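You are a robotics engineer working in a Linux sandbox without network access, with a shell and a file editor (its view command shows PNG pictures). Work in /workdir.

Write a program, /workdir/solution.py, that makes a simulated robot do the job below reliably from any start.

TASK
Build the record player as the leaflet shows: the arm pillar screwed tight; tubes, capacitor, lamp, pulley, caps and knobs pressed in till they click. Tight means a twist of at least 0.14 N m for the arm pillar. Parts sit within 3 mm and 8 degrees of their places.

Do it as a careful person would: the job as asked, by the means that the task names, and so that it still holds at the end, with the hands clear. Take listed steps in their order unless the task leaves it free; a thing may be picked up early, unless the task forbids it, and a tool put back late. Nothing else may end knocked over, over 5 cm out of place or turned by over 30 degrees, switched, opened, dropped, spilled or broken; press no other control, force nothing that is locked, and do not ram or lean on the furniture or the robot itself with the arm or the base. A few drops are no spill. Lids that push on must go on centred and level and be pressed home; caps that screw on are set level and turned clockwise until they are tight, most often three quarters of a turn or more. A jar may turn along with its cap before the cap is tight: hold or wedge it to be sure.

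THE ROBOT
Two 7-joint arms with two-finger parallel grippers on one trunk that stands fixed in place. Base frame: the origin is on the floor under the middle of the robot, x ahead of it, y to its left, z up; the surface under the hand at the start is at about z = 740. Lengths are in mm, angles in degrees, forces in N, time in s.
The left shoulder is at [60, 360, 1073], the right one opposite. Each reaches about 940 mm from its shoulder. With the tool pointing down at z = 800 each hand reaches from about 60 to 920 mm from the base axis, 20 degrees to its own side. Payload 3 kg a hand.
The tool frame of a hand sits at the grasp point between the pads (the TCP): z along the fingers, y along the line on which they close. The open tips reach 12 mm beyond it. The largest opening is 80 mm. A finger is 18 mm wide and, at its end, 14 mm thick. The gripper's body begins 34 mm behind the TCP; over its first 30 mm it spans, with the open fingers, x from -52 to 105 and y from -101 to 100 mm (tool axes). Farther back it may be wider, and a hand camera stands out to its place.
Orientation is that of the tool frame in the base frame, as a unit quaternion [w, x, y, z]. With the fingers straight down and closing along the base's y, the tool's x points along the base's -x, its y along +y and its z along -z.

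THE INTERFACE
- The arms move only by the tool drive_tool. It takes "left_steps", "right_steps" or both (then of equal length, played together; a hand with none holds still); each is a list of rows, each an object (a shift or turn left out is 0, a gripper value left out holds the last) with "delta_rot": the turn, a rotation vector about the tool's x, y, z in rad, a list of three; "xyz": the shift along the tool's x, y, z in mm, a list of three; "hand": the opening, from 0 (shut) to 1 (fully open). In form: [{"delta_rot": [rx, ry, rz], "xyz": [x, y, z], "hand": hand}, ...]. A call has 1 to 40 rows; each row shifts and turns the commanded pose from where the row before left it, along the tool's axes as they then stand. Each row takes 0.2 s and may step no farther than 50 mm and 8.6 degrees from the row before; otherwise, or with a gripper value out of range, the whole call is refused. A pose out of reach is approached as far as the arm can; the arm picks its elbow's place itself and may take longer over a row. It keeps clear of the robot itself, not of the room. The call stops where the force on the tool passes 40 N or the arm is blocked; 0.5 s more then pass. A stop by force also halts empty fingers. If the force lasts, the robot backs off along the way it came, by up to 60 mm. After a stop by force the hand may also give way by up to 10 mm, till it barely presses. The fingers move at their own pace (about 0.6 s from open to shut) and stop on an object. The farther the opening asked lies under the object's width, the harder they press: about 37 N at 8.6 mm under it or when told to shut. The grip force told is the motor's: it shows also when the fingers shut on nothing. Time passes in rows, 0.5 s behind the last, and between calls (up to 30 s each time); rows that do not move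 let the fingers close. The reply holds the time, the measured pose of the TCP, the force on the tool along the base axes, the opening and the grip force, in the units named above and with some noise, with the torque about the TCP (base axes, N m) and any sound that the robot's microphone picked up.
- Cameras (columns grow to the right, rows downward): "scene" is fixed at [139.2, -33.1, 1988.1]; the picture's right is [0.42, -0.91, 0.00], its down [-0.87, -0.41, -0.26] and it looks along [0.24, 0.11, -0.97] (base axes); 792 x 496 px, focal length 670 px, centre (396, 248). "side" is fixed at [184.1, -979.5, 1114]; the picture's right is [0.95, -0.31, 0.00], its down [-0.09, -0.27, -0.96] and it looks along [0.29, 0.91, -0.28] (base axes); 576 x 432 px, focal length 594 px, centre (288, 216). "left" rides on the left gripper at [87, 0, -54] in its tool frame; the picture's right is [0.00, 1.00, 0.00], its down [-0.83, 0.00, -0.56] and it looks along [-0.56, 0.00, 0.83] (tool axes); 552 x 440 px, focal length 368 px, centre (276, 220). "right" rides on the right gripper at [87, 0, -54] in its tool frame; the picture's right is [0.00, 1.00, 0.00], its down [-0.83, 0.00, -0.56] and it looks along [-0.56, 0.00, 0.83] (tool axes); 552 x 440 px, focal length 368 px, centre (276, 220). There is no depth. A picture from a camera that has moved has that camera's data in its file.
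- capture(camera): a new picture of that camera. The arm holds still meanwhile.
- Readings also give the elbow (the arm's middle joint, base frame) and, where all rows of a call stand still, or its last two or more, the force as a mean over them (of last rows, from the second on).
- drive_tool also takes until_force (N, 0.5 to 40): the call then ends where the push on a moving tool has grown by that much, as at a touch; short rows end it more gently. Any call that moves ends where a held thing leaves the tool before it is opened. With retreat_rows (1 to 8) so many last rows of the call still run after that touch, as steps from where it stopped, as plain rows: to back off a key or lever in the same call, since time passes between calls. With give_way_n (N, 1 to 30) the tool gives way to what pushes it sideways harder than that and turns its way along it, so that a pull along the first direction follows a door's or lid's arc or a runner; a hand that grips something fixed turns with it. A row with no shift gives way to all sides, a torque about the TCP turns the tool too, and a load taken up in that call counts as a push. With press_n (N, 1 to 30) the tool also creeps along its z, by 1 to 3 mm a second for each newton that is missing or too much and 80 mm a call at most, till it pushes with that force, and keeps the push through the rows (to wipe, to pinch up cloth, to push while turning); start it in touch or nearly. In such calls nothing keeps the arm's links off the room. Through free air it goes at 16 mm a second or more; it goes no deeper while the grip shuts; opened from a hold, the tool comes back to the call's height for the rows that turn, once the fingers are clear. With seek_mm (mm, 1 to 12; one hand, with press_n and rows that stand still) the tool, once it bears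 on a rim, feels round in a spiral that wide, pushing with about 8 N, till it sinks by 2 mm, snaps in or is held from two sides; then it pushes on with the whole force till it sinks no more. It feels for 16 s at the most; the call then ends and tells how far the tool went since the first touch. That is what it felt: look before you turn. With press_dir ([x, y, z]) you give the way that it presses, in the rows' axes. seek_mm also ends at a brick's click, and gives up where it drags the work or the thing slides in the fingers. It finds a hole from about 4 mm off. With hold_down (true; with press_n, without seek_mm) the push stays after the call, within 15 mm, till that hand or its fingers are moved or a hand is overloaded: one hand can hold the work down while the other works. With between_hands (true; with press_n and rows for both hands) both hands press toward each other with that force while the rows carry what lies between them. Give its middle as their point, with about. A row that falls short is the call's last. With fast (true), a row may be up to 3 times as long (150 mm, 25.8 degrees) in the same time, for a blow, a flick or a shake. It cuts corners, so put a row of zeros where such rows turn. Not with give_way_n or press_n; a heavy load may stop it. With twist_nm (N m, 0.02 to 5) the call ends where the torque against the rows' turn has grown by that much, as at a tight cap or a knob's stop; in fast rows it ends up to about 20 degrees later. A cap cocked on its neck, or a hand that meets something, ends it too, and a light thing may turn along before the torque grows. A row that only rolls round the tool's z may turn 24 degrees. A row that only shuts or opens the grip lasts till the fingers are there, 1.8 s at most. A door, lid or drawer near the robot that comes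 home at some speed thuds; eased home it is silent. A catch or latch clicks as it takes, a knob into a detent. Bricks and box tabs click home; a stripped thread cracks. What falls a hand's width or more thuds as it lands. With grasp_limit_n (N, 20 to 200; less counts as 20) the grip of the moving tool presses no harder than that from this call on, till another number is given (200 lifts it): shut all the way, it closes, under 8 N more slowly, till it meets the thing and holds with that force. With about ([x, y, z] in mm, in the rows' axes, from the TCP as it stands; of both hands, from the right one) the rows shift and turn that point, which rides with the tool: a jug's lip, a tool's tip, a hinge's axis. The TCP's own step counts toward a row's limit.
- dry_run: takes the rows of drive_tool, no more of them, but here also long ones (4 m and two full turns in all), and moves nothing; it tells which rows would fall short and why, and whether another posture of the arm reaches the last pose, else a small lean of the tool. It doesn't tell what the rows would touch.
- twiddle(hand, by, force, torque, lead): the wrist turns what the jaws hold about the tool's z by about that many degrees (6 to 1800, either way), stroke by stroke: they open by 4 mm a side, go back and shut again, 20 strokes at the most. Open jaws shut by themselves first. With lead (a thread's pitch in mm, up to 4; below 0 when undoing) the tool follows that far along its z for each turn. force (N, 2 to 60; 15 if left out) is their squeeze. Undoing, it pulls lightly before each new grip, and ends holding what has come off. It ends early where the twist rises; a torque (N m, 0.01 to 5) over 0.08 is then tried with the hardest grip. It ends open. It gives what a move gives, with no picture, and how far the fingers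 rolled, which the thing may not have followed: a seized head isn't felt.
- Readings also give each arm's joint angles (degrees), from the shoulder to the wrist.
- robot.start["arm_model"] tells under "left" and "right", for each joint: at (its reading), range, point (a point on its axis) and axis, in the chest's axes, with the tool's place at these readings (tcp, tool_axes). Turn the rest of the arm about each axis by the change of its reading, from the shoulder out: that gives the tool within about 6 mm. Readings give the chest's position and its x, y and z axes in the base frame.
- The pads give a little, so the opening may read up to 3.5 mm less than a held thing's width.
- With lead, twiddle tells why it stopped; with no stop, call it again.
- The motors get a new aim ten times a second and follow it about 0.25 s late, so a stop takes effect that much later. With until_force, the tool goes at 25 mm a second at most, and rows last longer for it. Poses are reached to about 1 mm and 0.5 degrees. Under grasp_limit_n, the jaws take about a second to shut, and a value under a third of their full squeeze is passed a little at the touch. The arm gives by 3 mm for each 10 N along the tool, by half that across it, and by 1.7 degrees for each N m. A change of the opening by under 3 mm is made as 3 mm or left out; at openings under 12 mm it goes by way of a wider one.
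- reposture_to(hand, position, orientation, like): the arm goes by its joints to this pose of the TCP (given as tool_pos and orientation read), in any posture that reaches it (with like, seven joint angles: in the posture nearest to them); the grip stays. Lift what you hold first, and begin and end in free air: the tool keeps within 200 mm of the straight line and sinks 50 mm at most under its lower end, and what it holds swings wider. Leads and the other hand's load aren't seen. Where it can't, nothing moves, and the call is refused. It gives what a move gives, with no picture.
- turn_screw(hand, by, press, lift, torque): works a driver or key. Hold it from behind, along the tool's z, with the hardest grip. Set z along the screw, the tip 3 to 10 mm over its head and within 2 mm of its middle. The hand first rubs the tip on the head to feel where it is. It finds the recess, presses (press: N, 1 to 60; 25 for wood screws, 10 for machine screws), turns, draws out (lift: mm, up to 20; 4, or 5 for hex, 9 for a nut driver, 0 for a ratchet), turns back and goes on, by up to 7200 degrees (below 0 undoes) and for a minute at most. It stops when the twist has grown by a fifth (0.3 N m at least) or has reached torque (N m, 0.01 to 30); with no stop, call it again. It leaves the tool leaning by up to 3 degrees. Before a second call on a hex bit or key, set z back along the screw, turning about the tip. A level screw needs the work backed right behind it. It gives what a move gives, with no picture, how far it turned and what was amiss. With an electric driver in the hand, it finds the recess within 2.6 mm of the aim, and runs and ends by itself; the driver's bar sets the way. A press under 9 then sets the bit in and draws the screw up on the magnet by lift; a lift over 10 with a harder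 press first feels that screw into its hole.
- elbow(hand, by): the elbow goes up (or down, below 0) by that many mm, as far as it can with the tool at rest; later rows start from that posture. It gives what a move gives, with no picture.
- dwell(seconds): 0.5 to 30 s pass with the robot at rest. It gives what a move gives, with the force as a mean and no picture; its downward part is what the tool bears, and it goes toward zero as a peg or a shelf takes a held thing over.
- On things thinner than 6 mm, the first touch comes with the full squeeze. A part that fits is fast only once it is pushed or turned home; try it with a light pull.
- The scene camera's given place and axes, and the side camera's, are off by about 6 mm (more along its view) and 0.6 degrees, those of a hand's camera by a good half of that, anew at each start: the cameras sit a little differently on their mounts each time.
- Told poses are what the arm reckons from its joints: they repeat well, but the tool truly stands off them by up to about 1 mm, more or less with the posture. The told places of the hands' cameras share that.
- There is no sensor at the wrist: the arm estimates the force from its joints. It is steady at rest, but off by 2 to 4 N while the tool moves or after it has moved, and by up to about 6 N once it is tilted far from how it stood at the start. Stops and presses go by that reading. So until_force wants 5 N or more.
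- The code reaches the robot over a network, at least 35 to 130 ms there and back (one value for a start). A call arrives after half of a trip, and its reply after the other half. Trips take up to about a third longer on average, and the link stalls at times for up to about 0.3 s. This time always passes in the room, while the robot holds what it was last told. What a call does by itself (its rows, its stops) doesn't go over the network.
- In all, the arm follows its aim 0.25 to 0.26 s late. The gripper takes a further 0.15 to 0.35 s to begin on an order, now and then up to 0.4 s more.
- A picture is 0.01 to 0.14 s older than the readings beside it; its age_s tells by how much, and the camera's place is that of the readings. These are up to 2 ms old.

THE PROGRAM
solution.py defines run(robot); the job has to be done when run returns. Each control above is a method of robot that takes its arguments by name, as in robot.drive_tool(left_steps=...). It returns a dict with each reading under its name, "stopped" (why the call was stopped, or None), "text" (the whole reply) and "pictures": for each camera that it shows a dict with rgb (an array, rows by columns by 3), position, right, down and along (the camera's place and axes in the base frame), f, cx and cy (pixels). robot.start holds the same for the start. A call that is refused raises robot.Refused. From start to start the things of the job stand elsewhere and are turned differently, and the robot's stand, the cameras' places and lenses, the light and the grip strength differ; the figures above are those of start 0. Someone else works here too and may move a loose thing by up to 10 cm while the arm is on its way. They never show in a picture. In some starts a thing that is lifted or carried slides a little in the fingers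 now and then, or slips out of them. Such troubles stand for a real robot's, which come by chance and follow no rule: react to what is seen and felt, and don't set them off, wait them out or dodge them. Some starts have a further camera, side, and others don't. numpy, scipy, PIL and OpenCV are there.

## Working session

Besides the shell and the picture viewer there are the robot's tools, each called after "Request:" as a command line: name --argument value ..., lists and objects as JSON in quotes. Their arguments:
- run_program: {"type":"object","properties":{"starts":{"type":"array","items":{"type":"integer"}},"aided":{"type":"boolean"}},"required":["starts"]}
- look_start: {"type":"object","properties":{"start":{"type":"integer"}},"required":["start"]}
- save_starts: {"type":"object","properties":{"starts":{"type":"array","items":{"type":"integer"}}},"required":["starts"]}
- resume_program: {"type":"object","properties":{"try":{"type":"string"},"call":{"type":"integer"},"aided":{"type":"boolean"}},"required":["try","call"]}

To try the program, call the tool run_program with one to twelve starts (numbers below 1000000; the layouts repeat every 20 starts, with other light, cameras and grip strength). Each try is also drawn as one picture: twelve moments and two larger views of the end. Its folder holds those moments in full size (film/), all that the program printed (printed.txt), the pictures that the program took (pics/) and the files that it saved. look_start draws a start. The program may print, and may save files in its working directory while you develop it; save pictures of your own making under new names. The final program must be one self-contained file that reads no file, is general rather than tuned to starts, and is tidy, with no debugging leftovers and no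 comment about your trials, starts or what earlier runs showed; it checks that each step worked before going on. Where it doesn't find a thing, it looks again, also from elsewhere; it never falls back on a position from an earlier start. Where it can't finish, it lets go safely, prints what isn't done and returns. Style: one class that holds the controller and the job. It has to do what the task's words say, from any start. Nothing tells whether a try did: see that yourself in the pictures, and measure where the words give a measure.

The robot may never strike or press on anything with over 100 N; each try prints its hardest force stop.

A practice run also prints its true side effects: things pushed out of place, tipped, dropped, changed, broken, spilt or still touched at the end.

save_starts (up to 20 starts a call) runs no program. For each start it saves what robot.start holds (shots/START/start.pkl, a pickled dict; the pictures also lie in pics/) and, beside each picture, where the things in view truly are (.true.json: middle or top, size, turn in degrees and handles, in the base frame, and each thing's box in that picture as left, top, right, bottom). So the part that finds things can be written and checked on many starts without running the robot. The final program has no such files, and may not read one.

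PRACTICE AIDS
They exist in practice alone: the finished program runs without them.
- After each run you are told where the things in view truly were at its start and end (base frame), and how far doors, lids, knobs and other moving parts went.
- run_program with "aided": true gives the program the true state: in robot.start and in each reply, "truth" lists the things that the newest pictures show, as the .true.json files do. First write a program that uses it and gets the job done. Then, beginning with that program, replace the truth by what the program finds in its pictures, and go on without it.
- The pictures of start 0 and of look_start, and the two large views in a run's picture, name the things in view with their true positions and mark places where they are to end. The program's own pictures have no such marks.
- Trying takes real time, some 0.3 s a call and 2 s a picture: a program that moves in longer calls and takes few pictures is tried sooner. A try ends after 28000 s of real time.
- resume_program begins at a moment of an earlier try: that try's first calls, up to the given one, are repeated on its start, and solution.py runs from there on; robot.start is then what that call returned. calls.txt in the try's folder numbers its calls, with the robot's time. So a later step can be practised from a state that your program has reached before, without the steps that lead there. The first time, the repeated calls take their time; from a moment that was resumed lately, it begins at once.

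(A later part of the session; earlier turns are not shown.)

```bash
cd /workdir; cat src/00_head.py src/10_models.py src/12_robot.py
```

```text
"""Builds the record player of the leaflet with two arms and their hand cameras.

Every thing is modelled by a few rods and boxes. The same models serve to find the things in
pictures (by fitting their edges) and to choose grasps and paths that touch nothing else.
Lengths are in mm; angles are in degrees unless they are joint angles or rotation vectors.
"""
import math
from collections import Counter
from copy import copy
from functools import cache
from itertools import product
from types import SimpleNamespace as Record

import cv2
import numpy as np
from scipy import ndimage
from scipy.optimize import least_squares
from scipy.spatial.transform import Rotation

UP = np.array([0.0, 0.0, 1.0])
TOOL_DOWN = np.diag([-1.0, 1.0, -1.0])

# Colours as they look from above in neutral light.
WHITE = (225, 225, 225)
GREY = (105, 105, 100)
BEIGE = (186, 181, 158)
CREAM = (191, 184, 155)
PAPER = (190, 180, 165)
WINE = (135, 55, 55)
SOCKET = (62, 46, 44)
FOIL = (190, 190, 190)
STEEL = (150, 152, 148)
CHROME = (140, 141, 136)
SILVER = (175, 177, 178)
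GLASS = (106, 110, 106)
BLACK = (42, 42, 41)
COAL = (54, 54, 54)
SLATE = (66, 67, 69)
MAT = (53, 60, 63)
BRASS = (152, 122, 48)
COPPER = (135, 88, 52)
COIL = (138, 103, 52)
BROWN = (98, 71, 56)
RED = (152, 57, 56)
BLUE = (66, 92, 145)
GREEN = (66, 128, 78)


def rod(z0, z1, radius, colour, top_radius=None, hole=0.0, at=(0.0, 0.0)):
    """An upright cylinder or cone, possibly bored."""
    top_radius = radius if top_radius is None else top_radius
    at, widest = np.array(at, float), max(radius, top_radius)
    return Record(round=True, z0=z0, z1=z1, r0=radius, r1=top_radius, hole=hole, at=at,
                  low=np.r_[at - widest, z0], high=np.r_[at + widest, z1], colour=np.log(colour))


def cap(radius, height, bevel, bore, colour):
    """A cylinder with a bevelled top; a bore from below shows as a black core."""
    body = [rod(0, height - bevel, radius, colour), rod(height - bevel, height, radius, colour, radius - 0.75 * bevel)]
    return body + [rod(-0.05, height / 2, bore, BLACK)] * bool(bore)


def box(xs, ys, zs, colour):
    low, high = np.array([xs, ys, zs], float).T
    return Record(round=False, low=low, high=high, colour=np.log(colour))


def fence(at, inner, wall, height, colour):
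    """Four walls round a rectangular seat of the given inner half sizes."""
    (x, y), (a, b) = at, inner
    return [box((x - a - wall, x + a + wall), sorted((y + s * b, y + s * (b + wall))), (0, height), colour)
            for s in (-1, 1)] + \
           [box(sorted((x + s * a, x + s * (a + wall))), (y - b, y + b), (0, height), colour) for s in (-1, 1)]


def turn(axis, degrees):
    return Rotation.from_euler(axis, degrees, degrees=True).as_matrix()


def spin(vector):
    return Rotation.from_rotvec(vector).as_matrix()


def rotvec(matrix):
    return Rotation.from_matrix(matrix).as_rotvec()


def unit(vector):
    return vector / np.maximum(np.linalg.norm(vector, axis=-1, keepdims=True), 1e-9)


DECK_HALF = (121.0, 166.0)
DECK_HEIGHT = 62.0
PIN = (150, 148, 140)


def pin(at, radius, height, foot=0.0):
    """A steel pin with a tapered tip."""
    return [rod(foot, height - 4, radius, PIN, at=at), rod(height - 4, height, radius, PIN, 0.6 * radius, at=at)]


# The chassis, about the middle of its top: x to its back, y to its left.
DECK = [
    box((-121, 121), (-166, 166), (-0.3, 0), BEIGE), box((-121, 121), (-166, 166), (-DECK_HEIGHT, -0.3), WINE),
    rod(0, 8, 15.3, SOCKET, hole=10, at=(96.5, 140.4)), rod(0, 8, 15.3, SOCKET, hole=10, at=(96.5, 90.3)),
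    rod(0, 7, 17.8, SOCKET, hole=12.6, at=(96.5, 36.1)), rod(0, 6, 11.8, SOCKET, hole=6.8, at=(36.2, -60.1)),
    *fence((92.2, -28), (17.9, 21), 2.4, 6.4, PIN), *fence((-50, -122.1), (7.9, 7.9), 3.2, 10, SOCKET),
    *pin((-23.9, 68), 4, 57.5), *pin((-3.05, 28.3), 2.5, 15), rod(0, 3.6, 7, PIN, at=(-23.9, 7.5)),
    *pin((-23.9, 7.5), 2.9, 20.3, 3.6), *pin((-10, -60.1), 3, 14.5), *pin((-56, -60.1), 3, 14.5),
    *pin((-100.1, -60.1), 3, 14.5), rod(0, 14.3, 3.4, PIN, at=(62.6, -121.9))]

# The leaflet's board, about the middle of its lower edge, with z up along it.
LEAFLET_HALF = 211.0
LEAFLET_LEAN = 31.0
LEAFLET = [box((0, 2), (-LEAFLET_HALF, LEAFLET_HALF), (0, 305), PAPER)]

# What lies beyond the table's edges, about the chassis: nothing is sought there, and the arms keep out of it.
SURROUNDINGS = [box((480, 1500), (-1500, 1500), (-800, 1200), GREY), box((-1000, -239), (-1500, 1500), (-800, 1 - DECK_HEIGHT), GREY),
                *[box((-1000, 1500), sorted((740 * side, 1500 * side)), (-800, 1200), GREY) for side in (-1, 1)]]

# Costs by which grasps are chosen: of one that only does for shifting a part, and of laying a part down on the way.
SHAKY, RELAY = 6.0, 5.0


def grip(width, z0, z1, at=(0.0, 0.0), yaws=(0,), cost=0.0):
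    """An upright stretch of a part that the pads can hold, and the headings from which they can."""
    return [Record(width=width, z0=z0, z1=z1, at=np.r_[at, 0.0], yaw=yaw, cost=cost) for yaw in yaws]


def kind(shape, keys, grips=None, lies=None, symmetry=0):
    """A kind of part, about the middle of its underside as it is to stand.

    keys: colour, place and radius of its most telling patches. lies: tilt and height of the origin
    if it comes lying on its side. symmetry: how many ways round it looks alike (0: it is round).
    """
    grips = grips or grip(2 * shape[0].r0, shape[0].z0, shape[0].z1)
    return Record(shape=shape, keys=keys, grips=grips, lies=lies, symmetry=symmetry)


KINDS = {
    "platter": kind([rod(0, 19, 87.5, STEEL), rod(19, 19.2, 85.5, MAT), rod(19, 39.7, 19, STEEL, hole=4.5),
                     *[rod(19.2, 19.3, 30.2 + 9.6 * k, STEEL, hole=27.8 + 9.6 * k) for k in range(6)]],
                    [(STEEL, (0, 0, 35), 18)], grip(38, 20, 39)),
    "tone arm": kind([box((-6, 6), (-132, -10), (1.7, 11), CREAM), rod(0, 11.1, 12, CREAM, hole=3.7),
                      box((-6, 6), (10, 50), (1.8, 7), CREAM), *pin((0, 40), 3, 26.2, 7),
                      box((-10, 10), (-167.3, -132), (0, 13.6), CREAM), box((-5, 5), (-163, -139.5), (13.6, 14.3), BRASS)],
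                     [(BRASS, (0, -151, 14), 6)],
                     grip(12, 1.7, 11, (0, -65), (90, 270)) + grip(12, 1.7, 11, (0, -30), (90, 270), 1.0)
                     + grip(6, 8, 22, (0, 40), range(0, 360, 20), SHAKY), symmetry=1),
    "transformer": kind([box((-19.9, 19.9), (-16.9, 16.9), (0, 4), STEEL), box((-19.9, 19.9), (-7.9, 7.9), (4, 39.5), SLATE),
                         box((-10.1, 10.1), (-16.5, 16.5), (6, 32.1), COIL)], [(SLATE, (0, 0, 30), 14)],
                        grip(39.8, 6, 39, yaws=[90]) + grip(34, 8, 30, cost=0.5), symmetry=2),
    "capacitor": kind([rod(0, 3, 10, COAL, 11.7), rod(3, 10, 11.7, COAL), rod(10, 55.2, 15.8, BLUE), rod(55.2, 57.2, 13.4, FOIL)],
                      [(BLUE, (0, 0, 33), 17)], grip(31.6, 12, 54), (90, 16.0)),
    "idler wheel": kind([rod(0, 10, 20.6, BLACK, hole=14.1), rod(0, 10.1, 14.1, STEEL, hole=3.5)], [(STEEL, (0, 0, 10), 12)]),
    "tube": kind([rod(0, 9.8, 8.9, GREY), rod(9.8, 25.6, 15.2, COAL), rod(25.6, 61, 13.1, GLASS), rod(61, 73, 13.1, GLASS, 6)],
                 [(COAL, (0, 0, 18), 11), (GLASS, (0, 0, 50), 14)], grip(26.6, 26, 59) + grip(30.4, 10, 25.5), (94, 17.3)),
    "arm pillar": kind([*cap(13.4, 35.9, 1.8, 0, CHROME), rod(35.9, 36, 12.05, SILVER), *pin((0, 0), 2.85, 60, 36)],
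                       [(STEEL, (0, 0, 18), 13)], lies=(90, 13.3)),
    "spindle cap": kind(cap(15.9, 15.9, 1.7, 4.6, RED), [(RED, (0, 0, 10), 15)]),
    "speed knob": kind(cap(13.5, 17.8, 2.3, 3.6, BROWN), [(BROWN, (0, 0, 12), 13)]),
    "control knob": kind(cap(11.55, 18.5, 2.4, 3.6, CREAM), [(CREAM, (0, 0, 15), 11)]),
    "bearing": kind([rod(0, 20.9, 10.9, COPPER, hole=4.8)], [(COPPER, (0, 0, 14), 11)]),
    "pivot cap": kind(cap(10.65, 17, 1.5, 3.5, BRASS), [(BRASS, (0, 0, 11), 11)]),
    "pulley": kind(cap(7.9, 17.8, 1.3, 3.1, BRASS), [(BRASS, (0, 0, 11), 8)]),
    "lamp": kind([rod(0, 2.5, 4.6, STEEL, 6.1), rod(2.5, 6.6, 6.1, STEEL), rod(6.6, 15.3, 9, STEEL),
                  rod(15.3, 20.7, 7.8, GREEN, 6.8), rod(20.7, 23.2, 6.8, GREEN, 3.7)],
                 [(GREEN, (0, 0, 19), 5)], grip(18, 6.6, 15.3), (90, 9.0)),
    "arm rest": kind([box((-6.75, 6.75), (-6.75, 6.75), (0, 31.8), COAL), box((-13, 13), (-7, 7), (31.8, 35), COAL),
                      box((9, 13), (-7, 7), (35, 43.8), COAL), box((-13, -9), (-7, 7), (35, 43.8), COAL)],
                     [(COAL, (0, 0, 28), 11)], grip(14, 12, 35) + grip(26, 32, 43.5, yaws=[90], cost=0.5), symmetry=2),
    "counterweight": kind([rod(0, 14.3, 12, SLATE, hole=3.5)], [(COAL, (0, 0, 9), 11)]),
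}


# Parts that look much the same from either end: caps are bored at one end only, rings right through.
CAPS = ("spindle cap", "speed knob", "control knob", "pivot cap", "pulley")
RINGS = ("bearing", "idler wheel", "counterweight")


def step(name, place, entry, yaw=0.0, clicks=False, screws=False, on="chassis", short=0.0, slack=1.8):
    """Where a part ends on the thing that carries it, and the height at which it first meets its pin or socket.

    short: how far above its place the fingers have to let it go, for want of room or of a firm base.
    slack: how far above its place it may be seen and still count as down.
    """
    return Record(name=name, place=np.array(place, float), lead=entry - place[2], yaw=yaw,
                  clicks=clicks, screws=screws, on=on, short=short, slack=slack)


# The leaflet's steps, in their order.
STEPS = [
    step("bearing", (-23.9, 68, 0), 57.5), step("pulley", (-3.05, 28.3, 0), 15, clicks=True),
    step("idler wheel", (-23.9, 7.5, 3.6), 20.3),
    step("platter", (-23.9, 68, 5), 57.5),
    step("spindle cap", (-23.9, 68, 45), 57.5, clicks=True),
    step("capacitor", (96.5, 36.1, 0), 7, clicks=True), step("tube", (96.5, 90.3, 0), 8, clicks=True),
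    step("tube", (96.5, 140.4, 0), 8, clicks=True),
    step("lamp", (36.2, -60.1, 0), 6, clicks=True, short=3.5), step("transformer", (92.2, -28, 0), 6.4, 90),
    step("speed knob", (-10, -60.1, 0), 14.5, clicks=True), step("control knob", (-56, -60.1, 0), 14.5, clicks=True),
    step("control knob", (-100.1, -60.1, 0), 14.5, clicks=True),
    step("arm pillar", (62.6, -121.9, 0), 14.3, screws=True, slack=2.5), step("arm rest", (-50, -122.1, 0), 10, 90),
    step("tone arm", (62.6, -121.9, 36), 60, -90, slack=2.5),
    step("counterweight", (0, 40, 8.5), 26, on="tone arm", short=1.0), step("pivot cap", (62.6, -121.9, 48.3), 60, clicks=True)]

# The pitch of the pillar's thread, and the twist (N m) to which it is tightened: safely above the 0.14 asked for.
THREAD, TWIST = 1.25, 0.25

# How well pictures agree with a part: enough to try no other place or pose, to need no closer look,
# to go on believing in it, and to think that it may be there.
CERTAIN, CLEAR, SURE, DOUBTFUL = 0.62, 0.5, 0.4, 0.32

# The share of a part's edges that have to show where its seat is, for it to count as being there.
THERE = 0.47


def mirrored(opening, pieces):
    """Boxes on both fingers; their y counts outward from the pad's face."""
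    return [box(xs, sorted(side * (opening / 2 + y) for y in ys), zs, colour) for xs, ys, zs, colour in pieces for side in (-1, 1)]


# A finger as the hand's camera sees it (pad, plate and slanting stem), and the room that it takes.
STEM = [((-9, 9), (8.2, 18), (-11, -6.8), WHITE), ((-9.5, 9.5), (10, 22), (-17, -11), WHITE),
        ((-10.5, 10.5), (12, 26), (-36, -17), WHITE)]
FINGER_SEEN = [((-7.5, 9.1), (-0.4, 9.3), (-6.5, 9.05), BLACK), ((-7, 9), (9.3, 14.4), (-6.8, 9.05), WHITE)] + STEM
TIP = 12.0


def fingertip(inward=0.0, around=0.0):
    """The room that a fingertip takes, with some more toward the other finger and round its edges."""
    return [((-9 - around, 9 + around), (-inward, 14.5), (-6.8 - around, TIP + around), BLACK)]


# The gripper's body, the box on its back, the camera with its stalk, and the wrist.
HAND = [box((-17.5, 17.5), (-103, 103), (-60, -34), STEEL), box((-31, 31), (-103, 103), (-104, -60), STEEL),
        box((-52, -28), (-17, 17), (-82, -46.5), STEEL), box((84, 95), (-14, 14), (-56, -50), BLACK),
        box((74, 100), (-14, 14), (-62, -56), BLACK), box((74, 107), (-14, 14), (-81, -63), BLACK),
        box((30, 76), (-10, 10), (-95, -66), BLACK),
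        rod(-175, -104, 46, STEEL), box((-25, 25), (40, 93), (-155, -113), STEEL)]

# Balls round the arm: the joint whose point they hang on, whose axis they lie along, how far, and their radii.
ARM_BALLS = [(6, 6, 90, 52), (6, 6, 125, 52), (4, 5, 0, 62), (4, 5, 55, 58), (4, 5, -55, 58),
             (4, 4, 90, 85), (4, 4, 180, 80), (4, 4, 270, 72), (3, 3, 0, 100)]

NEAT_POSTURE = np.radians([0, 20, 0, 110, 0, 55, 0])

# How high the hand waits above a grasp for its first and second look, and the room beside each pad.
HOVER, NEAR = 85.0, 30.0
GAP = 3.0

# The cost of passing anything with less than a margin beside and a height above it: margin, height, cost.
FINGER_ROOM = [(1, 0.7, np.inf), (2, 0.7, 2.5), (3, 1.2, 0.8), (5, 0.7, 0.6), (8, 0.7, 0.3)]
HAND_ROOM = [(2, 2.0, np.inf), (3, 3.0, 1.5), (5, 5.0, 1.0), (8, 8.0, 0.6), (12, 12.0, 0.3)]

# Steps of a row (mm) for carrying a part, for going where something might stand, and for meeting what does.
CARRYING, CAUTIOUS, GENTLE = 12.0, 2.4, 1.0

# How far a carried part and its hand keep from everything.
LEEWAY = 16.0

# How far the arm gives (mm for each N) along the tool's axes.
GIVE = np.array([0.15, 0.15, 0.3])

# How many moves and recoveries a step may take before it is given up; a time when nothing could even be tried counts for more.
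TRIES = 32


class RecordPlayerBuilder:
    """The controller and the job. A move that doesn't go as planned raises RuntimeError."""

    def __init__(self, robot):
        self.robot, self.heard = robot, ""
        self.troubles = (RuntimeError, ValueError, robot.Refused)
        self.arms = [self.read_arm("left", 1), self.read_arm("right", -1)]
        self.absorb(robot.start)
        for arm in self.arms:
            arm.camera = self.read_camera(arm)
            arm.rest = self.postures(arm, np.array([[330.0, 500.0 * arm.sign, 1260.0]]), turn("y", 10)[None] @ TOOL_DOWN)[0][0]
        self.columns = [Record(shape=[rod(-400, 90, 100, STEEL)], p=arm.points[0], R=np.eye(3)) for arm in self.arms]
        self.table = 740.0
        self.deck = self.leaflet = None
        self.surroundings, self.loose, self.built, self.ghosts = [], [], [], []
        self.attempt = self.mishap = None
        self.failures, self.doubts = [], []
        self.hand_skin = self.skin(HAND, 6.0)

    def things(self, but=None):
        known = [self.deck, self.leaflet] + self.loose + self.built
        return [thing for thing in known if thing is not None and thing is not but]
```

```bash
cd /workdir; cat src/40_arms.py
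```

```text
    # ------------------------------------------------------------------ the arms' geometry

    def read_arm(self, side, sign):
        model, chest = self.robot.start["arm_model"][side], np.array(self.robot.start["chest position"])
        axes = unit(np.array(model["axis"]))
        tool = Rotation.from_matrix(np.array(model["tool_axes"]).T).as_matrix()
        return Record(side=side, sign=sign, zero=np.radians(model["at"]), limits=np.radians(model["range"]),
                      points=chest + model["point"], axes=axes, tcp=chest + model["tcp"], tool=tool, load=None)

    @staticmethod
    def forward(arm, q):
        """For rows of joint angles: the tool's places and axes, and the joints' points and axes."""
        R, shift = np.tile(np.eye(3), (len(q), 1, 1)), np.zeros((len(q), 3))
        points, axes = [], []
        for point, axis, angle in zip(arm.points, arm.axes, (q - arm.zero).T):
            points.append(R @ point + shift)
            axes.append(R @ axis)
            R = R @ spin(np.outer(angle, axis))
            shift = points[-1] - R @ point
        return R @ arm.tcp + shift, R @ arm.tool, np.stack(points, 1), np.stack(axes, 1)

    def inverse(self, arm, p, R, q, rounds=30):
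        """Joint angles that give the tool's poses, found from q on with its swivel kept, and whether they do."""
        swivel = q[:, 2].copy()
        for left in range(rounds, -1, -1):
            tool_p, tool_R, points, axes = self.forward(arm, q)
            error = np.c_[(p - tool_p) / 300, rotvec(R @ tool_R.swapaxes(1, 2))]
            if left:
                J = np.concatenate([np.cross(axes, tool_p[:, None] - points) / 300, axes], 2).swapaxes(1, 2)
                wish = np.zeros_like(q)
                wish[:, 2] = 0.4 * (swivel - q[:, 2]) * (left > 4)
                rest = error[..., None] - J @ wish[..., None]
                step = wish + (J.swapaxes(1, 2) @ np.linalg.solve(J @ J.swapaxes(1, 2) + 1e-3 * np.eye(6), rest))[..., 0]
                q = np.clip(q + step / np.maximum(1, np.abs(step).max(1, keepdims=True) / 0.4), *arm.limits.T)
        return q, np.linalg.norm(error, axis=1) < 0.003

    def postures(self, arm, p, R):
        """The easiest posture for each of the tool's poses, and what it costs (inf where there is none)."""
        swivels = (0.0, -0.6, 0.6)
        p, R = np.tile(p, (len(swivels), 1)), np.tile(R, (len(swivels), 1, 1))
        q = np.tile(NEAT_POSTURE, (len(p), 1))
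        wrist = p - 200 * R[:, :, 2] - arm.points[0]
        q[:, 0] = np.arctan2(wrist[:, 1], wrist[:, 0]) * arm.axes[0, 2]
        _, tool, _, axes = self.forward(arm, q)
        rest = tool.swapaxes(1, 2) @ R
        roll = np.arctan2(rest[:, 1, 0] - rest[:, 0, 1], rest[:, 0, 0] + rest[:, 1, 1])
        middle = arm.limits[6].mean()
        q[:, 6] = (roll * (axes[0, 6] @ tool[0, :, 2]) - middle + np.pi) % (2 * np.pi) - np.pi + middle
        q[:, 2] = np.repeat(swivels, len(p) // len(swivels))
        q, reached = self.inverse(arm, p, R, q)
        cost = np.where(reached, self.strain(arm, q), np.inf).reshape(len(swivels), -1)
        best, poses = cost.argmin(0), np.arange(cost.shape[1])
        return q.reshape(len(swivels), -1, 7)[best, poses], cost[best, poses]

    @staticmethod
    def strain(arm, q):
        """The cost of postures: joints near their limits, a straight wrist or elbow, a twisted arm."""
        spare = np.degrees(np.minimum(q - arm.limits[:, 0], arm.limits[:, 1] - q))
        spare[:, 3] = np.minimum(spare[:, 3], np.degrees(q[:, 3]) - 24)
        spare[:, 5] = np.minimum(spare[:, 5], np.degrees(q[:, 5]) - 10)
        cost = 2 * np.exp(-spare / 8).sum(1) + 0.5 * q[:, 2] ** 2 + 0.15 * q[:, 4] ** 2 + 0.02 * (q[:, 6] - arm.limits[6].mean()) ** 2
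        return np.where(spare.min(1) > 4, cost, np.inf)

    # ------------------------------------------------------------------ keeping clear

    def distance(self, points, things, most=60.0):
        """The distance of points from the nearest of the things (below 0 inside), up to a limit."""
        flat = points.reshape(-1, 3)
        nearest = np.full(len(flat), most)
        span_low, span_high = flat.min(0) - most, flat.max(0) + most
        for thing in things:
            low, high = self.bounds(thing.shape)
            middle, half = thing.p + thing.R @ (low + high) / 2, np.abs(thing.R) @ (high - low) / 2
            if (middle + half < span_low).any() or (middle - half > span_high).any():
                continue
            near = np.flatnonzero((np.abs(flat - middle) < half + most).all(1))
            x, y, z = ((flat[near] - thing.p) @ thing.R).T
            best = nearest[near]
            for s in thing.shape:
                gaps = [np.maximum(s.low[2] - z, z - s.high[2])]
                if s.round:
                    gaps.append(np.hypot(x - s.at[0], y - s.at[1]) - max(s.r0, s.r1))
                else:
                    gaps += [np.maximum(s.low[0] - x, x - s.high[0]), np.maximum(s.low[1] - y, y - s.high[1])]
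                outside = np.sqrt(sum(np.maximum(gap, 0) ** 2 for gap in gaps))
                best = np.minimum(best, np.where(outside > 0, outside, np.max(gaps, 0)))
            nearest[near] = best
        return nearest.reshape(points.shape[:-1])

    @staticmethod
    def skin(shape, step):
        """Points all over the surface of a shape."""
        points = []
        for s in shape:
            lines = [np.linspace(low, high, math.ceil((high - low) / step) + 1) for low, high in zip(s.low, s.high)]
            grid = np.stack(np.meshgrid(*lines), -1).reshape(-1, 3)
            grid = grid[((grid == s.low) | (grid == s.high)).any(1)]
            if s.round:
                out = grid[:, :2] - s.at
                grid[:, :2] = s.at + unit(out) * np.abs(out).max(1, keepdims=True)
            points.append(grid)
        return np.vstack(points)

    def arm_balls(self, arm, q):
        """The middles (posture, ball, xyz) and the radii of balls that enclose the arm, the hand's last."""
        p, R, points, axes = self.forward(arm, q)
        backward = {4: points[:, 3] - points[:, 4], 6: -R[:, :, 2]}
        for joint, way in backward.items():
            axes[:, joint] *= np.sign((axes[:, joint] * way).sum(1, keepdims=True))
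        middles = [points[:, joint] + along * axes[:, axis] for joint, axis, along, _ in ARM_BALLS]
        return np.stack(middles + [p - 60 * R[:, :, 2]], 1), np.array([ball[3] for ball in ARM_BALLS] + [125.0])

    def arm_gaps(self, arm, q, things, other_q=None):
        """How far the arm's links stay from everything, the other arm included, in each posture."""
        other = self.other(arm)
        middles, radii = self.arm_balls(arm, q)
        links = np.minimum(self.distance(middles[:, :-1], things + self.surroundings, 160.0), middles[:, :-1, 2] - self.table)
        links[:, :3] = np.minimum(links[:, :3], self.distance(middles[:, :3], self.columns, 160.0))
        others, other_radii = self.arm_balls(other, (other.rest if other_q is None else other_q)[None])
        apart = np.linalg.norm(middles[:, :, None] - others[0], axis=3) - other_radii - 30
        return np.minimum((links - radii[:-1]).min(1), (apart.min(2) - radii).min(1))

    def other(self, arm):
        return next(other for other in self.arms if other is not arm)

    def hand_gaps(self, arm, p, R, things, most):
        """How far the hand with its load stays from the table and from the things, in each of the tool's poses."""
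        points = self.skin(HAND + mirrored(arm.width, fingertip() + STEM), 16.0)
        if arm.load:
            points = np.vstack([points, self.skin(arm.load.shape, 10.0) @ arm.load.R.T + arm.load.p])
        placed = p[:, None] + points @ R.swapaxes(1, 2)
        return np.minimum(placed[..., 2] - self.table, self.distance(placed, things, most)).min(1)

    def path_gaps(self, arm, q, other_q):
        """How far the whole arm stays from everything in each posture."""
        hand = self.hand_gaps(arm, *self.forward(arm, q)[:2], self.things() + self.surroundings + self.columns, 60.0)
        return np.minimum(hand, self.arm_gaps(arm, q, self.things(), other_q))

    # ------------------------------------------------------------------ moving

    def absorb(self, reply):
        for arm in self.arms:
            w, x, y, z = reply[f"{arm.side}_orientation"]
            arm.p, arm.R = np.array(reply[f"{arm.side}_tool_pos"], float), Rotation.from_quat([x, y, z, w]).as_matrix()
            arm.q, arm.width = np.radians(reply[f"{arm.side}_joint angles"]), reply[f"{arm.side}_grip_width"]
            arm.force = np.array(reply[f"{arm.side}_contact_force"])
        self.heard += "".join(line for line in reply.get("text", "").splitlines() if line.startswith("heard"))
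        return reply

    def command(self, control, **arguments):
        """Calls one of the robot's controls, and makes sure that the hands still hold what they held."""
        reply = self.absorb(getattr(self.robot, control)(**arguments))
        self.watch(control, arguments, reply)  #D
        for arm in self.arms:
            if arm.load and (arm.width < 0.55 * arm.load.width or "left the tool" in (reply["stopped"] or "")):
                name, arm.load = arm.load.name, None
                self.mishap = arm.p - 20 * UP
                raise RuntimeError(f"the {name} slipped out of the fingers")
        return reply

    def drive(self, arm, rows, **stops):
        return self.command("drive_tool", **{f"{arm.side}_steps": rows}, **stops)

    def pause(self, arm, rows=1):
        return self.drive(arm, [{"xyz": [0, 0, 0]}] * rows)

    def follow(self, arm, places, ways, **stops):
        """Moves the tool through these poses, a row to each; gives the reply."""
        places, ways = np.vstack([arm.p, places]), np.concatenate([arm.R[None], ways])
        shifts = np.einsum("ni,nij->nj", np.diff(places, axis=0), ways[:-1])
        rotations = rotvec(ways[:-1].swapaxes(1, 2) @ ways[1:])
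        rows = [{"xyz": shift.tolist(), "delta_rot": rotation.tolist()} for shift, rotation in zip(shifts, rotations)]
        for first in range(0, len(rows), 40):
            reply = self.drive(arm, rows[first:first + 40], **stops)
            if reply["stopped"]:
                break
        return reply

    def glide(self, arm, p, R=None, step=30.0, **stops):
        """Moves the tool along a straight line; gives the reply."""
        rotation = np.zeros(3) if R is None else rotvec(arm.R.T @ R)
        count = max(1, math.ceil(np.linalg.norm(p - arm.p) / step), math.ceil(np.degrees(np.linalg.norm(rotation)) / 6))
        shares = np.arange(1, count + 1)[:, None] / count
        return self.follow(arm, arm.p + shares * (p - arm.p), arm.R @ spin(shares * rotation), **stops)

    def barred(self, arm, p, R, step, force):
        """Goes slowly toward a pose; tells whether something bars the way. One stop alone may be the joints' friction."""
        stops = []
        while self.glide(arm, p, R, step, until_force=force)["stopped"]:
            if stops and np.linalg.norm(arm.p - stops[-1]) < 1 or len(stops) > 2:
                return True
            self.log('   touch', arm.p - p, arm.force)  #D
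            stops.append(arm.p)
        return False

    def lower(self, arm, p, R, force=8.0):
        """Goes down slowly, the last of the way gently; tells how far short of the place something stopped it."""
        for height, step in ((5.0, CAUTIOUS), (0.0, GENTLE)):
            if arm.p[2] > p[2] + height and self.barred(arm, p + height * UP, R, step, force):
                return arm.p[2] - p[2]
        return 0.0

    def approach(self, arm, p, R):
        """Goes slowly to a place where nothing should be."""
        if self.barred(arm, p, R, CAUTIOUS, 10):
            raise RuntimeError("the hand met something on its way")

    def rise(self, arm, height):
        """Goes straight up, slowly at first."""
        start = arm.p
        for way, step in ((min(height, 24), 4), (height, 15)):
            if start[2] + way > arm.p[2] + 2 and self.glide(arm, start + way * UP, step=step)["stopped"] and arm.p[2] < start[2] + way / 2:
                raise RuntimeError("the hand is held back on its way up")

    def aim(self, arm, p, R):
        """Brings the tool to a pose as exactly as it goes."""
        for _ in range(4):
            if np.linalg.norm(p - arm.p) < 0.25 and np.degrees(np.linalg.norm(rotvec(arm.R.T @ R))) < 0.25:
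                break
            self.approach(arm, p, R)
            self.pause(arm, 2)

    def set_opening(self, arm, opening, **limits):
        self.drive(arm, [{"hand": float(np.clip(opening / 80, 0, 1))}], **limits)

    def raised(self, arm, q, height):
        """The posture in which the tool stands higher up, drawn in as far as it has to be."""
        p, R = self.forward(arm, q[None])[:2]
        inward = unit((arm.points[0] - p[0]) * [1, 1, 0])
        targets = np.r_[p[0, :2], max(p[0, 2], height)] + np.outer([0, 40, 90], inward)
        found, reached = self.inverse(arm, targets, np.tile(R, (3, 1, 1)), np.tile(q, (3, 1)))
        return found[reached][0] if reached.any() else q

    def travel(self, arm, goal):
        """Brings the arm into a posture by the first route that keeps well clear of everything."""
        other = self.other(arm)
        if goal is not arm.rest and np.abs(other.q - other.rest).max() > 0.1:
            self.travel(other, other.rest)
        best, most = None, -np.inf
        for route in self.routes(arm, arm.q, goal):
            path = np.vstack([np.linspace(a, b, 2 + int(np.abs(b - a).max() / 0.05)) for a, b in zip(route, route[1:])])
            gaps, p = self.path_gaps(arm, path, other.q), self.forward(arm, path)[0]
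            near_ends = np.min([gaps[end] - 3 + 0.1 * np.linalg.norm(p - p[end], axis=1) for end in (0, -1)], 0)
            margin = (gaps - np.minimum(near_ends, 45.0)).min()
            if margin > most and (gaps > np.minimum(near_ends, 12.0)).all():
                best, most = route, margin
            if most > 0:
                break
        if best is None:
            raise RuntimeError("there is no clear way for the arm")
        for a, b in zip(best, best[1:]):
            for q in np.linspace(a, b, 2 + int(np.abs(b - a).max() / 1.2))[1:]:
                self.reposture(arm, q)

    def routes(self, arm, start, goal):
        """Lists of postures to go through, the lowest and most direct first."""
        yield [start, goal]
        for height in self.table + np.array([180.0, 250.0, 340.0]):
            up, over = self.raised(arm, start, height), self.raised(arm, goal, height)
            yield from ([start, up, goal], [start, over, goal], [start, up, over, goal])
        for roll in (up[6], over[6]):
            yield [start, up, np.r_[arm.rest[:6], roll], over, goal]
        for share, detour in zip(np.tile([0.2, 0.5, 0.8], 15), np.random.default_rng(0).normal(0, 0.35, (45, 7))):
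            via = start + share * (goal - start) + detour
            if np.isfinite(self.strain(arm, via[None])[0]):
                yield [start, via, goal]

    def reposture(self, arm, q, halvings=2):
        """Goes to a posture by the joints; in shorter moves if the robot sees no way to do it in one."""
        if np.abs(q - arm.q).max() < 0.01:
            return
        p, R = self.forward(arm, q[None])[:2]
        x, y, z, w = Rotation.from_matrix(R[0]).as_quat().tolist()
        try:
            reply = self.command("reposture_to", hand=arm.side, position=p[0].tolist(), orientation=[w, x, y, z],
                                 like=np.degrees(q).tolist())
        except self.robot.Refused:
            self.log('   refused', arm.side, np.degrees(arm.q), np.degrees(q), halvings)  #D
            if not halvings:
                raise
            self.reposture(arm, (arm.q + q) / 2, halvings - 1)
            return self.reposture(arm, q, halvings - 1)
        if reply["stopped"]:
            raise RuntimeError(f"the arm was stopped on its way: {reply['stopped']}")

    def low_way(self, arm, goal, bow):
        """The postures, a row apart, in which the load goes along a line or bow to a goal, just clear of everything; or None."""
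        centre, (p, R) = self.middle(arm.load), self.forward(arm, np.linspace(arm.q, goal, 21))[:2]
        start, end = (p + R @ centre)[[0, -1]]
        turning = 20 * np.degrees(np.linalg.norm(rotvec(R[1:] @ R[:-1].swapaxes(1, 2)), axis=1)).max()
        share = np.linspace(0, 1, 3 + int(max(turning / 5, math.hypot(*(end - start)[:2], 3 * bow) / CARRYING)))[:, None]
        q, ends = arm.q + share * (goal - arm.q), p[[0, -1], 2]
        R = self.forward(arm, q)[1]
        p = start + share * (end - start) + bow * np.sin(np.pi * share) * unit(np.cross(UP, end - start)) - R @ centre
        p[:, 2], rows = self.table, np.arange(len(p))
        p[[0, -1], 2], tight = ends, rows
        while len(tight) and p[:, 2].max() < self.table + 400:
            lack = LEEWAY - self.hand_gaps(arm, p[tight], R[tight], self.things(), LEEWAY)
            p[tight, 2] += lack + 3 * (lack > 0)
            tight = tight[lack > 0]
        for _ in range(5):
            heights = (p[:, 2] - CARRYING * np.maximum(np.abs(rows - rows[:, None]) - 1, 0)).max(1)
            q, reached = self.inverse(arm, np.c_[p[:, :2], heights], R, q)
            if not (reached.all() and np.isfinite(self.strain(arm, q)).all() and np.abs(np.diff(q, axis=0)).max() < 0.3):
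                return None
            gaps = self.path_gaps(arm, q, self.other(arm).q)
            if gaps.min() > 1:
                return q
            p[gaps < 8, 2] = (heights + 16 - gaps)[gaps < 8]
        return None

    def hazard(self, arm, q):
        """How much the load would risk on a way if it fell: by its height, and by the nearness of the table's edge."""
        p, R = self.forward(arm, q)[:2]
        middles = p + R @ self.middle(arm.load)
        room = self.distance(middles * [1, 1, 0] + self.table * UP, self.surroundings + list(filter(None, [self.leaflet])), 200.0)
        return ((middles[:, 2] - self.table) / np.maximum(room, 10)).sum()

    def carry(self, arm, p, R, like):
        """Takes the load to just above a pose of the tool, low and at an easy pace, so that it wouldn't fall far if it slipped."""
        goal = self.inverse(arm, p[None], R[None], like[None])[0][0]
        ways = [q for q in (self.low_way(arm, goal, bow) for bow in (0, 60, -60, 130, -130, 220, -220)) if q is not None]
        if not ways:
            raise RuntimeError(f"there is no clear way to carry the {arm.load.name}")
        way = min(ways, key=lambda q: self.hazard(arm, q))
        self.log('   way', len(ways), len(way), self.hazard(arm, way), self.forward(arm, way)[0][::4, 2] - self.table)  #D
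        self.rise(arm, self.forward(arm, way[:1])[0][0, 2] - arm.p[2])
        for leg in np.array_split(way[1:], math.ceil(len(way) / 12)):
            places, axes = self.forward(arm, leg)[:2]
            if self.follow(arm, places, axes)["stopped"]:
                raise RuntimeError(f"the arm was stopped while it carried the {arm.load.name}")
            self.log('   carry', len(leg), np.degrees(arm.q - leg[-1]), np.linalg.norm(arm.p - places[-1]))  #D
            self.swivel(arm, leg[-1])

    def swivel(self, arm, q):
        """Brings back an elbow that has strayed from a posture, with the tool all but at rest."""
        count = int(np.abs(q - arm.q).max() / 0.25)
        if count:
            p, R = self.forward(arm, np.tile(q, (count + 1, 1)))[:2]
            for between in self.inverse(arm, p, R, np.linspace(arm.q, q, count + 2)[1:])[0]:
                self.reposture(arm, between)

    def park(self):
        for arm in sorted(self.arms, key=lambda arm: -arm.sign * arm.p[1]):
            self.travel(arm, arm.rest)
```

```bash
cd /workdir; cat src/45_look.py src/70_job.py src/99_run.py
```

```text
    # ------------------------------------------------------------------ looking

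    def read_camera(self, arm):
        """Where the hand's camera is said to sit in the tool's frame."""
        picture = self.robot.start["pictures"][arm.side]
        axes = Rotation.from_matrix(np.array([picture["right"], picture["down"], picture["along"]]).T).as_matrix()
        return Record(p=(picture["position"] - arm.p) @ arm.R, R=arm.R.T @ axes)

    def look(self, arm):
        """Takes a picture with the arm's camera, once the arm has come to rest."""
        self.pause(arm, 2)
        reply = self.robot.capture(camera=arm.side)
        self.keep(arm, reply)  #D
        return self.view_of(arm, reply["pictures"][arm.side])

    def view_of(self, arm, picture):
        rgb = picture["rgb"].astype(np.float32)
        view = Record(arm=arm, rgb=rgb, smooth=cv2.GaussianBlur(picture["rgb"], (0, 0), 1.5),
                      f=picture["f"], centre=np.array([picture["cx"], picture["cy"]]) - 0.5,
                      fingers=Record(shape=mirrored(arm.width, FINGER_SEEN), p=arm.p, R=arm.R))
        self.mount(view)
        return view

    @staticmethod
    def mount(view):
        """Puts a view's camera on the hand, as well as its place there is known."""
        tool, camera = view.fingers, view.arm.camera
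        view.p, view.R = tool.p + tool.R @ camera.p, tool.R @ camera.R

    def look_from(self, arm, q):
        self.travel(arm, q)
        return self.look(arm)

    def survey(self, shift=0):
        """Pictures of the whole table from high above; with a shift, from other places."""
        views = []
        for arm in self.arms:
            for x, y, tilt, yaw in ((420, 470, 32, 0), (570, 470, 12, 0), (540, 150, 12, -15), (420, 150, 32, -15)):
                R = turn("z", (yaw + shift / 3) * arm.sign) @ turn("y", tilt) @ TOOL_DOWN
                p = np.array([x, (y - shift) * arm.sign, self.table + 410]) - R @ arm.camera.p
                views.append(self.look_from(arm, self.postures(arm, p[None], R[None])[0][0]))
        return views

    def look_at(self, target, distance, yaw=None, slant=0.0, arms=None):
        """Pictures of a point (one, or none if it can't be had) from the nearest clear pose to the wished one.

        yaw is the heading of the camera's view, slant how far it looks ahead instead of straight down.
        """
        grid = np.stack(np.meshgrid(np.arange(-180, 180, 20.0), [-10, 0, 12, 24, 34, 46], [1, 1.3]), -1).reshape(-1, 3)
        R = turn("z", grid[:, :1]) @ turn("y", 34 - grid[:, 1:2]) @ TOOL_DOWN
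        wish = np.abs(grid[:, 1] - slant) / 20 + 3 * (grid[:, 2] - 1)
        if yaw is not None:
            wish += np.abs((grid[:, 0] - yaw + 180) % 360 - 180) / 25
        found = []
        for arm in arms or self.arms:
            eyes = target - distance * grid[:, 2:] * (R @ arm.camera.R[:, 2])
            q, cost = self.postures(arm, eyes - R @ arm.camera.p, R)
            cost += wish + np.linalg.norm(eyes - arm.p, axis=1) / 500
            found += [(cost[k], arm, q[k], eyes[k]) for k in np.flatnonzero(np.isfinite(cost))]
        for _, arm, q, eye in sorted(found, key=lambda item: item[0]):
            sight = np.linspace(eye, target, 40)[:-5]
            if self.distance(sight, self.things()).min() > 5 and self.path_gaps(arm, q[None], self.other(arm).rest)[0] > 30:
                return [self.look_from(arm, q)]
        return []

    def look_twice(self, target, distance, slant, yaw=None):
        """Pictures of a point from two sides."""
        views = self.look_at(target, distance, yaw, slant)
        for first in list(views):
            yaw = math.degrees(math.atan2(first.R[1, 2], first.R[0, 2]))
            views += self.look_at(target, distance, yaw - math.copysign(90, yaw), slant, [first.arm])
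        return views

    def scan(self, yaw=0.0, slant=0.0):
        """Pictures of the chassis and of the table all round it, near enough to tell the parts apart."""
        spots = [(170, 490), (0, 490), (-170, 490), (-170, 260), (0, 260), (170, 260), (170, 80), (-190, 80)]
        spots = [(x, y, -DECK_HEIGHT) for x, y in spots]
        if self.loose or self.built:
            spots += [(0, 80, DECK_HEIGHT), (340, 300, -DECK_HEIGHT), (340, 520, -DECK_HEIGHT)]
        return [view for arm in self.arms for spot in np.multiply(spots, [1, arm.sign, 1])
                for view in self.look_at(self.deck.p + self.deck.R @ spot, 280, yaw * arm.sign, slant, [arm])]

    def calibrate(self):
        """Finds how both cameras truly sit, and with that the chassis, from views of it all round."""
        places = []
        for arm in self.arms:
            target = self.deck.p + self.deck.R @ [20, 20 * arm.sign, 0]
            sides = ((0, 0, 270), (80, 34, 250), (-80, 34, 250), (-130 * arm.sign, 0, 230), (0, 34, 220))
            views = [view for yaw, slant, distance in sides for view in self.look_at(target, distance, yaw, slant, [arm])]
            places += self.adjust_camera(arm, views)
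        self.deck.p = np.mean([deck.p for deck in places], 0)
        self.deck.R = Rotation.from_matrix([deck.R for deck in places]).mean().as_matrix()
        self.deck.R = turn("z", np.degrees(rotvec(self.deck.R)[2]))
        self.table = self.deck.p[2] - DECK_HEIGHT
        self.surroundings = [Record(shape=SURROUNDINGS, p=self.deck.p, R=self.deck.R)]

    def adjust_camera(self, arm, views):
        """Sets the camera so that the chassis is level and alike in all views and the pads are in their place."""
        sights = []
        for view in views:
            deck = copy(self.deck)
            self.fit([view], deck, [], (4, 4, 4, 1, 1, 1), (16, 12, 8, 6))
            if self.fit([view], deck, [], (4, 4, 4, 1, 1, 1), (4, 3, 2, 1.5)) > 0.6:
                sights.append((view, (deck.p - view.p) @ view.R, view.R.T @ deck.R))
        if len(sights) < 3:
            raise RuntimeError("the chassis doesn't show well enough to set the camera by")
        told = arm.camera

        def misfit(x, pads):
            arm.camera = camera = Record(p=told.p + x[:3], R=told.R @ spin(np.radians(x[3:6])))
            errors = [x[:3] / 3, x[3:6] / 0.5]
            if pads:
                errors += [(camera.p + camera.R @ pads.p) / 0.15, [np.degrees(rotvec(camera.R @ pads.R)[2]) / 0.07]]
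            for view, p, R in sights:
                self.mount(view)
                errors += [(view.p + view.R @ p - self.deck.p - x[6:9]) / 0.5,
                           (np.degrees(rotvec(view.R @ R @ self.deck.R.T)) - x[9] * UP) / 0.1]
            return np.concatenate(errors)

        pads = None
        for _ in range(2):
            misfit(least_squares(misfit, np.zeros(10), loss="soft_l1", args=[pads]).x, pads)
            pads = pads or self.find_pads([view for view, _, _ in sights])
        return [Record(p=view.p + view.R @ p, R=view.R @ R) for view, p, R in sights]

    def find_pads(self, views):
        """The tool's pose in the camera's frame, by the outer edges of the pads, which all the views share."""
        view, tool = copy(views[0]), views[0].fingers
        view.rgb = np.mean([view.rgb for view in views], 0)
        view.smooth = cv2.GaussianBlur(view.rgb, (0, 0), 1.5)
        low, high = self.bounds(tool.shape[:2])
        pads = Record(shape=[box(*zip(low, high), BLACK)], p=tool.p, R=tool.R)
        gap = box(*zip(low + [-1, 8, -1], high + [1, -8, 1]), GREY)
        for reach in (14, 12, 9, 6, 4, 3, 2, 1.5):
            view.fingers = Record(shape=[gap] + tool.shape[4:], p=pads.p, R=pads.R)
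            self.fit([view], pads, [], (1, 1, 1, 0, 0, 0.3), (reach,), tool.R)
        return Record(p=(pads.p - view.p) @ view.R, R=view.R.T @ pads.R)

    # ------------------------------------------------------------------ the job

    def get_bearings(self):
        """Finds the chassis, the leaflet and all the parts, and sets the cameras right."""
        self.park()
        for shift in (0, 60, -60):
            views = self.survey(shift)
            self.deck = self.find_deck(views) or self.deck
            self.leaflet = self.deck and self.find_leaflet(views)
            if self.leaflet:
                break
        if not self.deck:
            raise RuntimeError("the chassis isn't to be seen")
        self.surroundings = [Record(shape=SURROUNDINGS, p=self.deck.p, R=self.deck.R)]
        self.calibrate()
        for view in views:
            self.mount(view)
        self.leaflet = self.find_leaflet(views) or self.leaflet
        views = self.scan()
        if self.leaflet:
            axes = turn("z", np.degrees(np.arctan2(*self.leaflet.R[1::-1, 0])))
            self.fit(views, self.leaflet, [self.deck], (3, 3, 0.5, 0, 1, 1), (4, 3, 2), axes)
        self.examine(views, fallen=False)
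        self.search(self.missing())

    def examine(self, views, fallen=True):
        """Takes stock by these pictures; looks more closely at what they newly show but not clearly, and at the ends of fallen caps."""
        known = list(self.loose)
        self.take_stock(views, fallen)
        for part in [part for part in self.loose if all(part is not old for old in known)]:
            sides = [(15, None)] if part.sure < CLEAR else []
            if fallen and part.name in CAPS and (sides or abs(part.R[2, 2]) < 0.9):
                sides += [(46, 0), (46, 180)]
            closer = [view for slant, yaw in sides for view in self.look_twice(self.middle(part), 220, slant, yaw)]
            if closer:
                self.forget(part)
                self.take_stock(closer, fallen)

    def search(self, names):
        """Looks over the whole table from one side after another, till none of these parts is missing."""
        for yaw, slant in ((70, 24), (-70, 24), (0, 0), (0, 34)):
            if any(name in self.missing() for name in names):
                self.examine(self.scan(yaw, slant))

    def follow_deck(self, views):
        """Takes note of it if the chassis has been pushed aside, with all that is built on it."""
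        found, old = [], copy(self.deck)
        for x, y, yaw in [(0, 0, 0)] + list(product((-30, -15, 0, 15, 30), (-30, -15, 0, 15, 30), (-6, 0, 6))):
            deck = Record(shape=DECK, p=old.p + [x, y, 0], R=turn("z", yaw) @ old.R)
            found.append((self.fit(views, deck, self.built + self.loose, (6, 6, 0, 0, 0, 2), (14, 10, 6, 4, 3, 2)), deck))
            if found[0][0] > 0.55:
                break
        share, deck = max(found, key=lambda item: item[0])
        change = deck.R @ old.R.T
        self.log('deck', found[0][0], share, deck.p - old.p, np.degrees(rotvec(change))[2])  #D
        if share > 0.5 and np.linalg.norm(deck.p - old.p) + 120 * np.linalg.norm(rotvec(change)) > 2:
            for thing in [self.deck] + self.built:
                thing.p, thing.R = deck.p + change @ (thing.p - old.p), change @ thing.R

    def recover(self):
        """Frees the hands after a mishap, and sees how things lie round it and on the chassis."""
        self.clear_hands()
        views = self.look_twice(self.mishap, 280, 15)
        overhead = self.look_twice(self.deck.p, 330, 15)
        self.follow_deck(overhead)
        self.examine(views + overhead)
        for distance, yaw in ((240, 135), (340, -135)):
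            if self.missing():
                self.examine(self.look_twice(self.mishap, distance, 25, yaw))
        for seat in self.built:
            if seat.name == "tone arm" and self.distance(self.mishap[None], [seat], 200.0)[0] < 150:
                seat.fast = False
        self.mishap = None

    def choose(self, step):
        """The plan that best brings a step on: its part to the seat, or to a handier spot, or a neighbour out of its way."""
        parts = [part for part in self.loose if part.name == step.name]
        plans = list(filter(None, [self.plan_move(part, step) for part in parts]))
        plans = plans or list(filter(None, map(self.plan_nudge, parts))) or list(filter(None, map(self.plan_clearing, parts)))
        if not plans:
            self.mishap = self.middle(parts[0])
            self.forget(parts[0])
            self.ghosts.append(parts[0])
            raise RuntimeError(f"there is no way to take the {step.name}")
        return min(plans, key=lambda plan: plan.cost)

    def clear_hands(self):
        """Takes the hands up from wherever they are, and lays down what they hold."""
        for arm in self.arms:
            if self.path_gaps(arm, arm.q[None], self.other(arm).q)[0] < 40 and arm.p[2] < self.table + 250:
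                self.rise(arm, HOVER)
            if arm.load:
                self.set_aside(arm)

    def steps_left(self):
        return [step for step in STEPS if not any(seat.step is step and seat.fast for seat in self.built)]

    def seated(self, step):
        return next((seat for seat in self.built if seat.step is step), None)

    def find(self, step):
        """Tells whether a step's part is known or can be found: lying about, or fallen onto its very seat."""
        if not self.seated(step) and all(part.name != step.name for part in self.loose):
            if self.inspect(self.seat(step)).share > THERE + 0.06:
                self.built.append(self.seat(step))
            else:
                self.search([step.name])
        return self.seated(step) or any(part.name == step.name for part in self.loose)

    def advance(self, step):
        """Brings a step on by one move of a part."""
        if not self.seated(step):
            plan = self.choose(step)
            self.log('PLAN', plan.ends[0].name, plan.arm.side, plan.cost, 'pitch', np.degrees(np.arctan2(plan.R[2, 0], -plan.R[2, 2])), plan.p, plan.width, np.array(plan.gaps), 'seat' if plan.ends[-1].step else 'relay')  #D
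            if plan.ends[0].name == "nudge":
                return self.nudge(plan)
            if not self.pick(plan.ends[0], plan):
                return
            if not plan.ends[-1].step:
                return self.put_down(plan)
            self.insert(plan)
        self.make_fast(self.seated(step))
        self.seated(step).fast, self.heard = True, ""

    def assemble(self):
        """Does the leaflet's steps in their order; after a mishap it sees how things lie, and tries another way."""
        tries = Counter()
        while self.steps_left():
            step, self.attempt = self.steps_left()[0], None
            tries[id(step)] += 1
            if tries[id(step)] > TRIES:
                raise RuntimeError(f"the {step.name} won't go into its place")
            try:
                if self.mishap is not None:
                    self.recover()
                elif self.find(step):
                    self.advance(step)
                else:
                    break
            except self.troubles as trouble:
                print(f"{step.name}: {trouble}")
                self.log('TROUBLE', step.name, trouble, __import__('traceback').format_exc() if isinstance(trouble, ValueError) else '')  #D
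                self.failures += [self.attempt] * bool(self.attempt)
                tries[id(step)] += 0 if self.attempt else 5
                if self.mishap is None:
                    self.mishap = (self.attempt or self.seat(step)).p
        if self.steps_left():
            raise RuntimeError(f"the {step.name} isn't to be found")

    def build(self):
        """Does the whole job, and tells how it ended."""
        try:
            self.get_bearings()
            self.assemble()
        except self.troubles as trouble:
            self.doubts.append(f"{trouble}; not fitted: {', '.join(step.name for step in self.steps_left())}")
        try:
            self.clear_hands()
            self.final_look()  #D
            self.park()
        except self.troubles as trouble:
            self.doubts.append(f"the hands couldn't be taken away: {trouble}")
        for doubt in self.doubts:
            print("Not done:", doubt)
        if not self.doubts:
            print(f"All {len(STEPS)} parts are fitted; the arm pillar was tightened to {TWIST} N m.")


def run(robot):
    RecordPlayerBuilder(robot).build()
```

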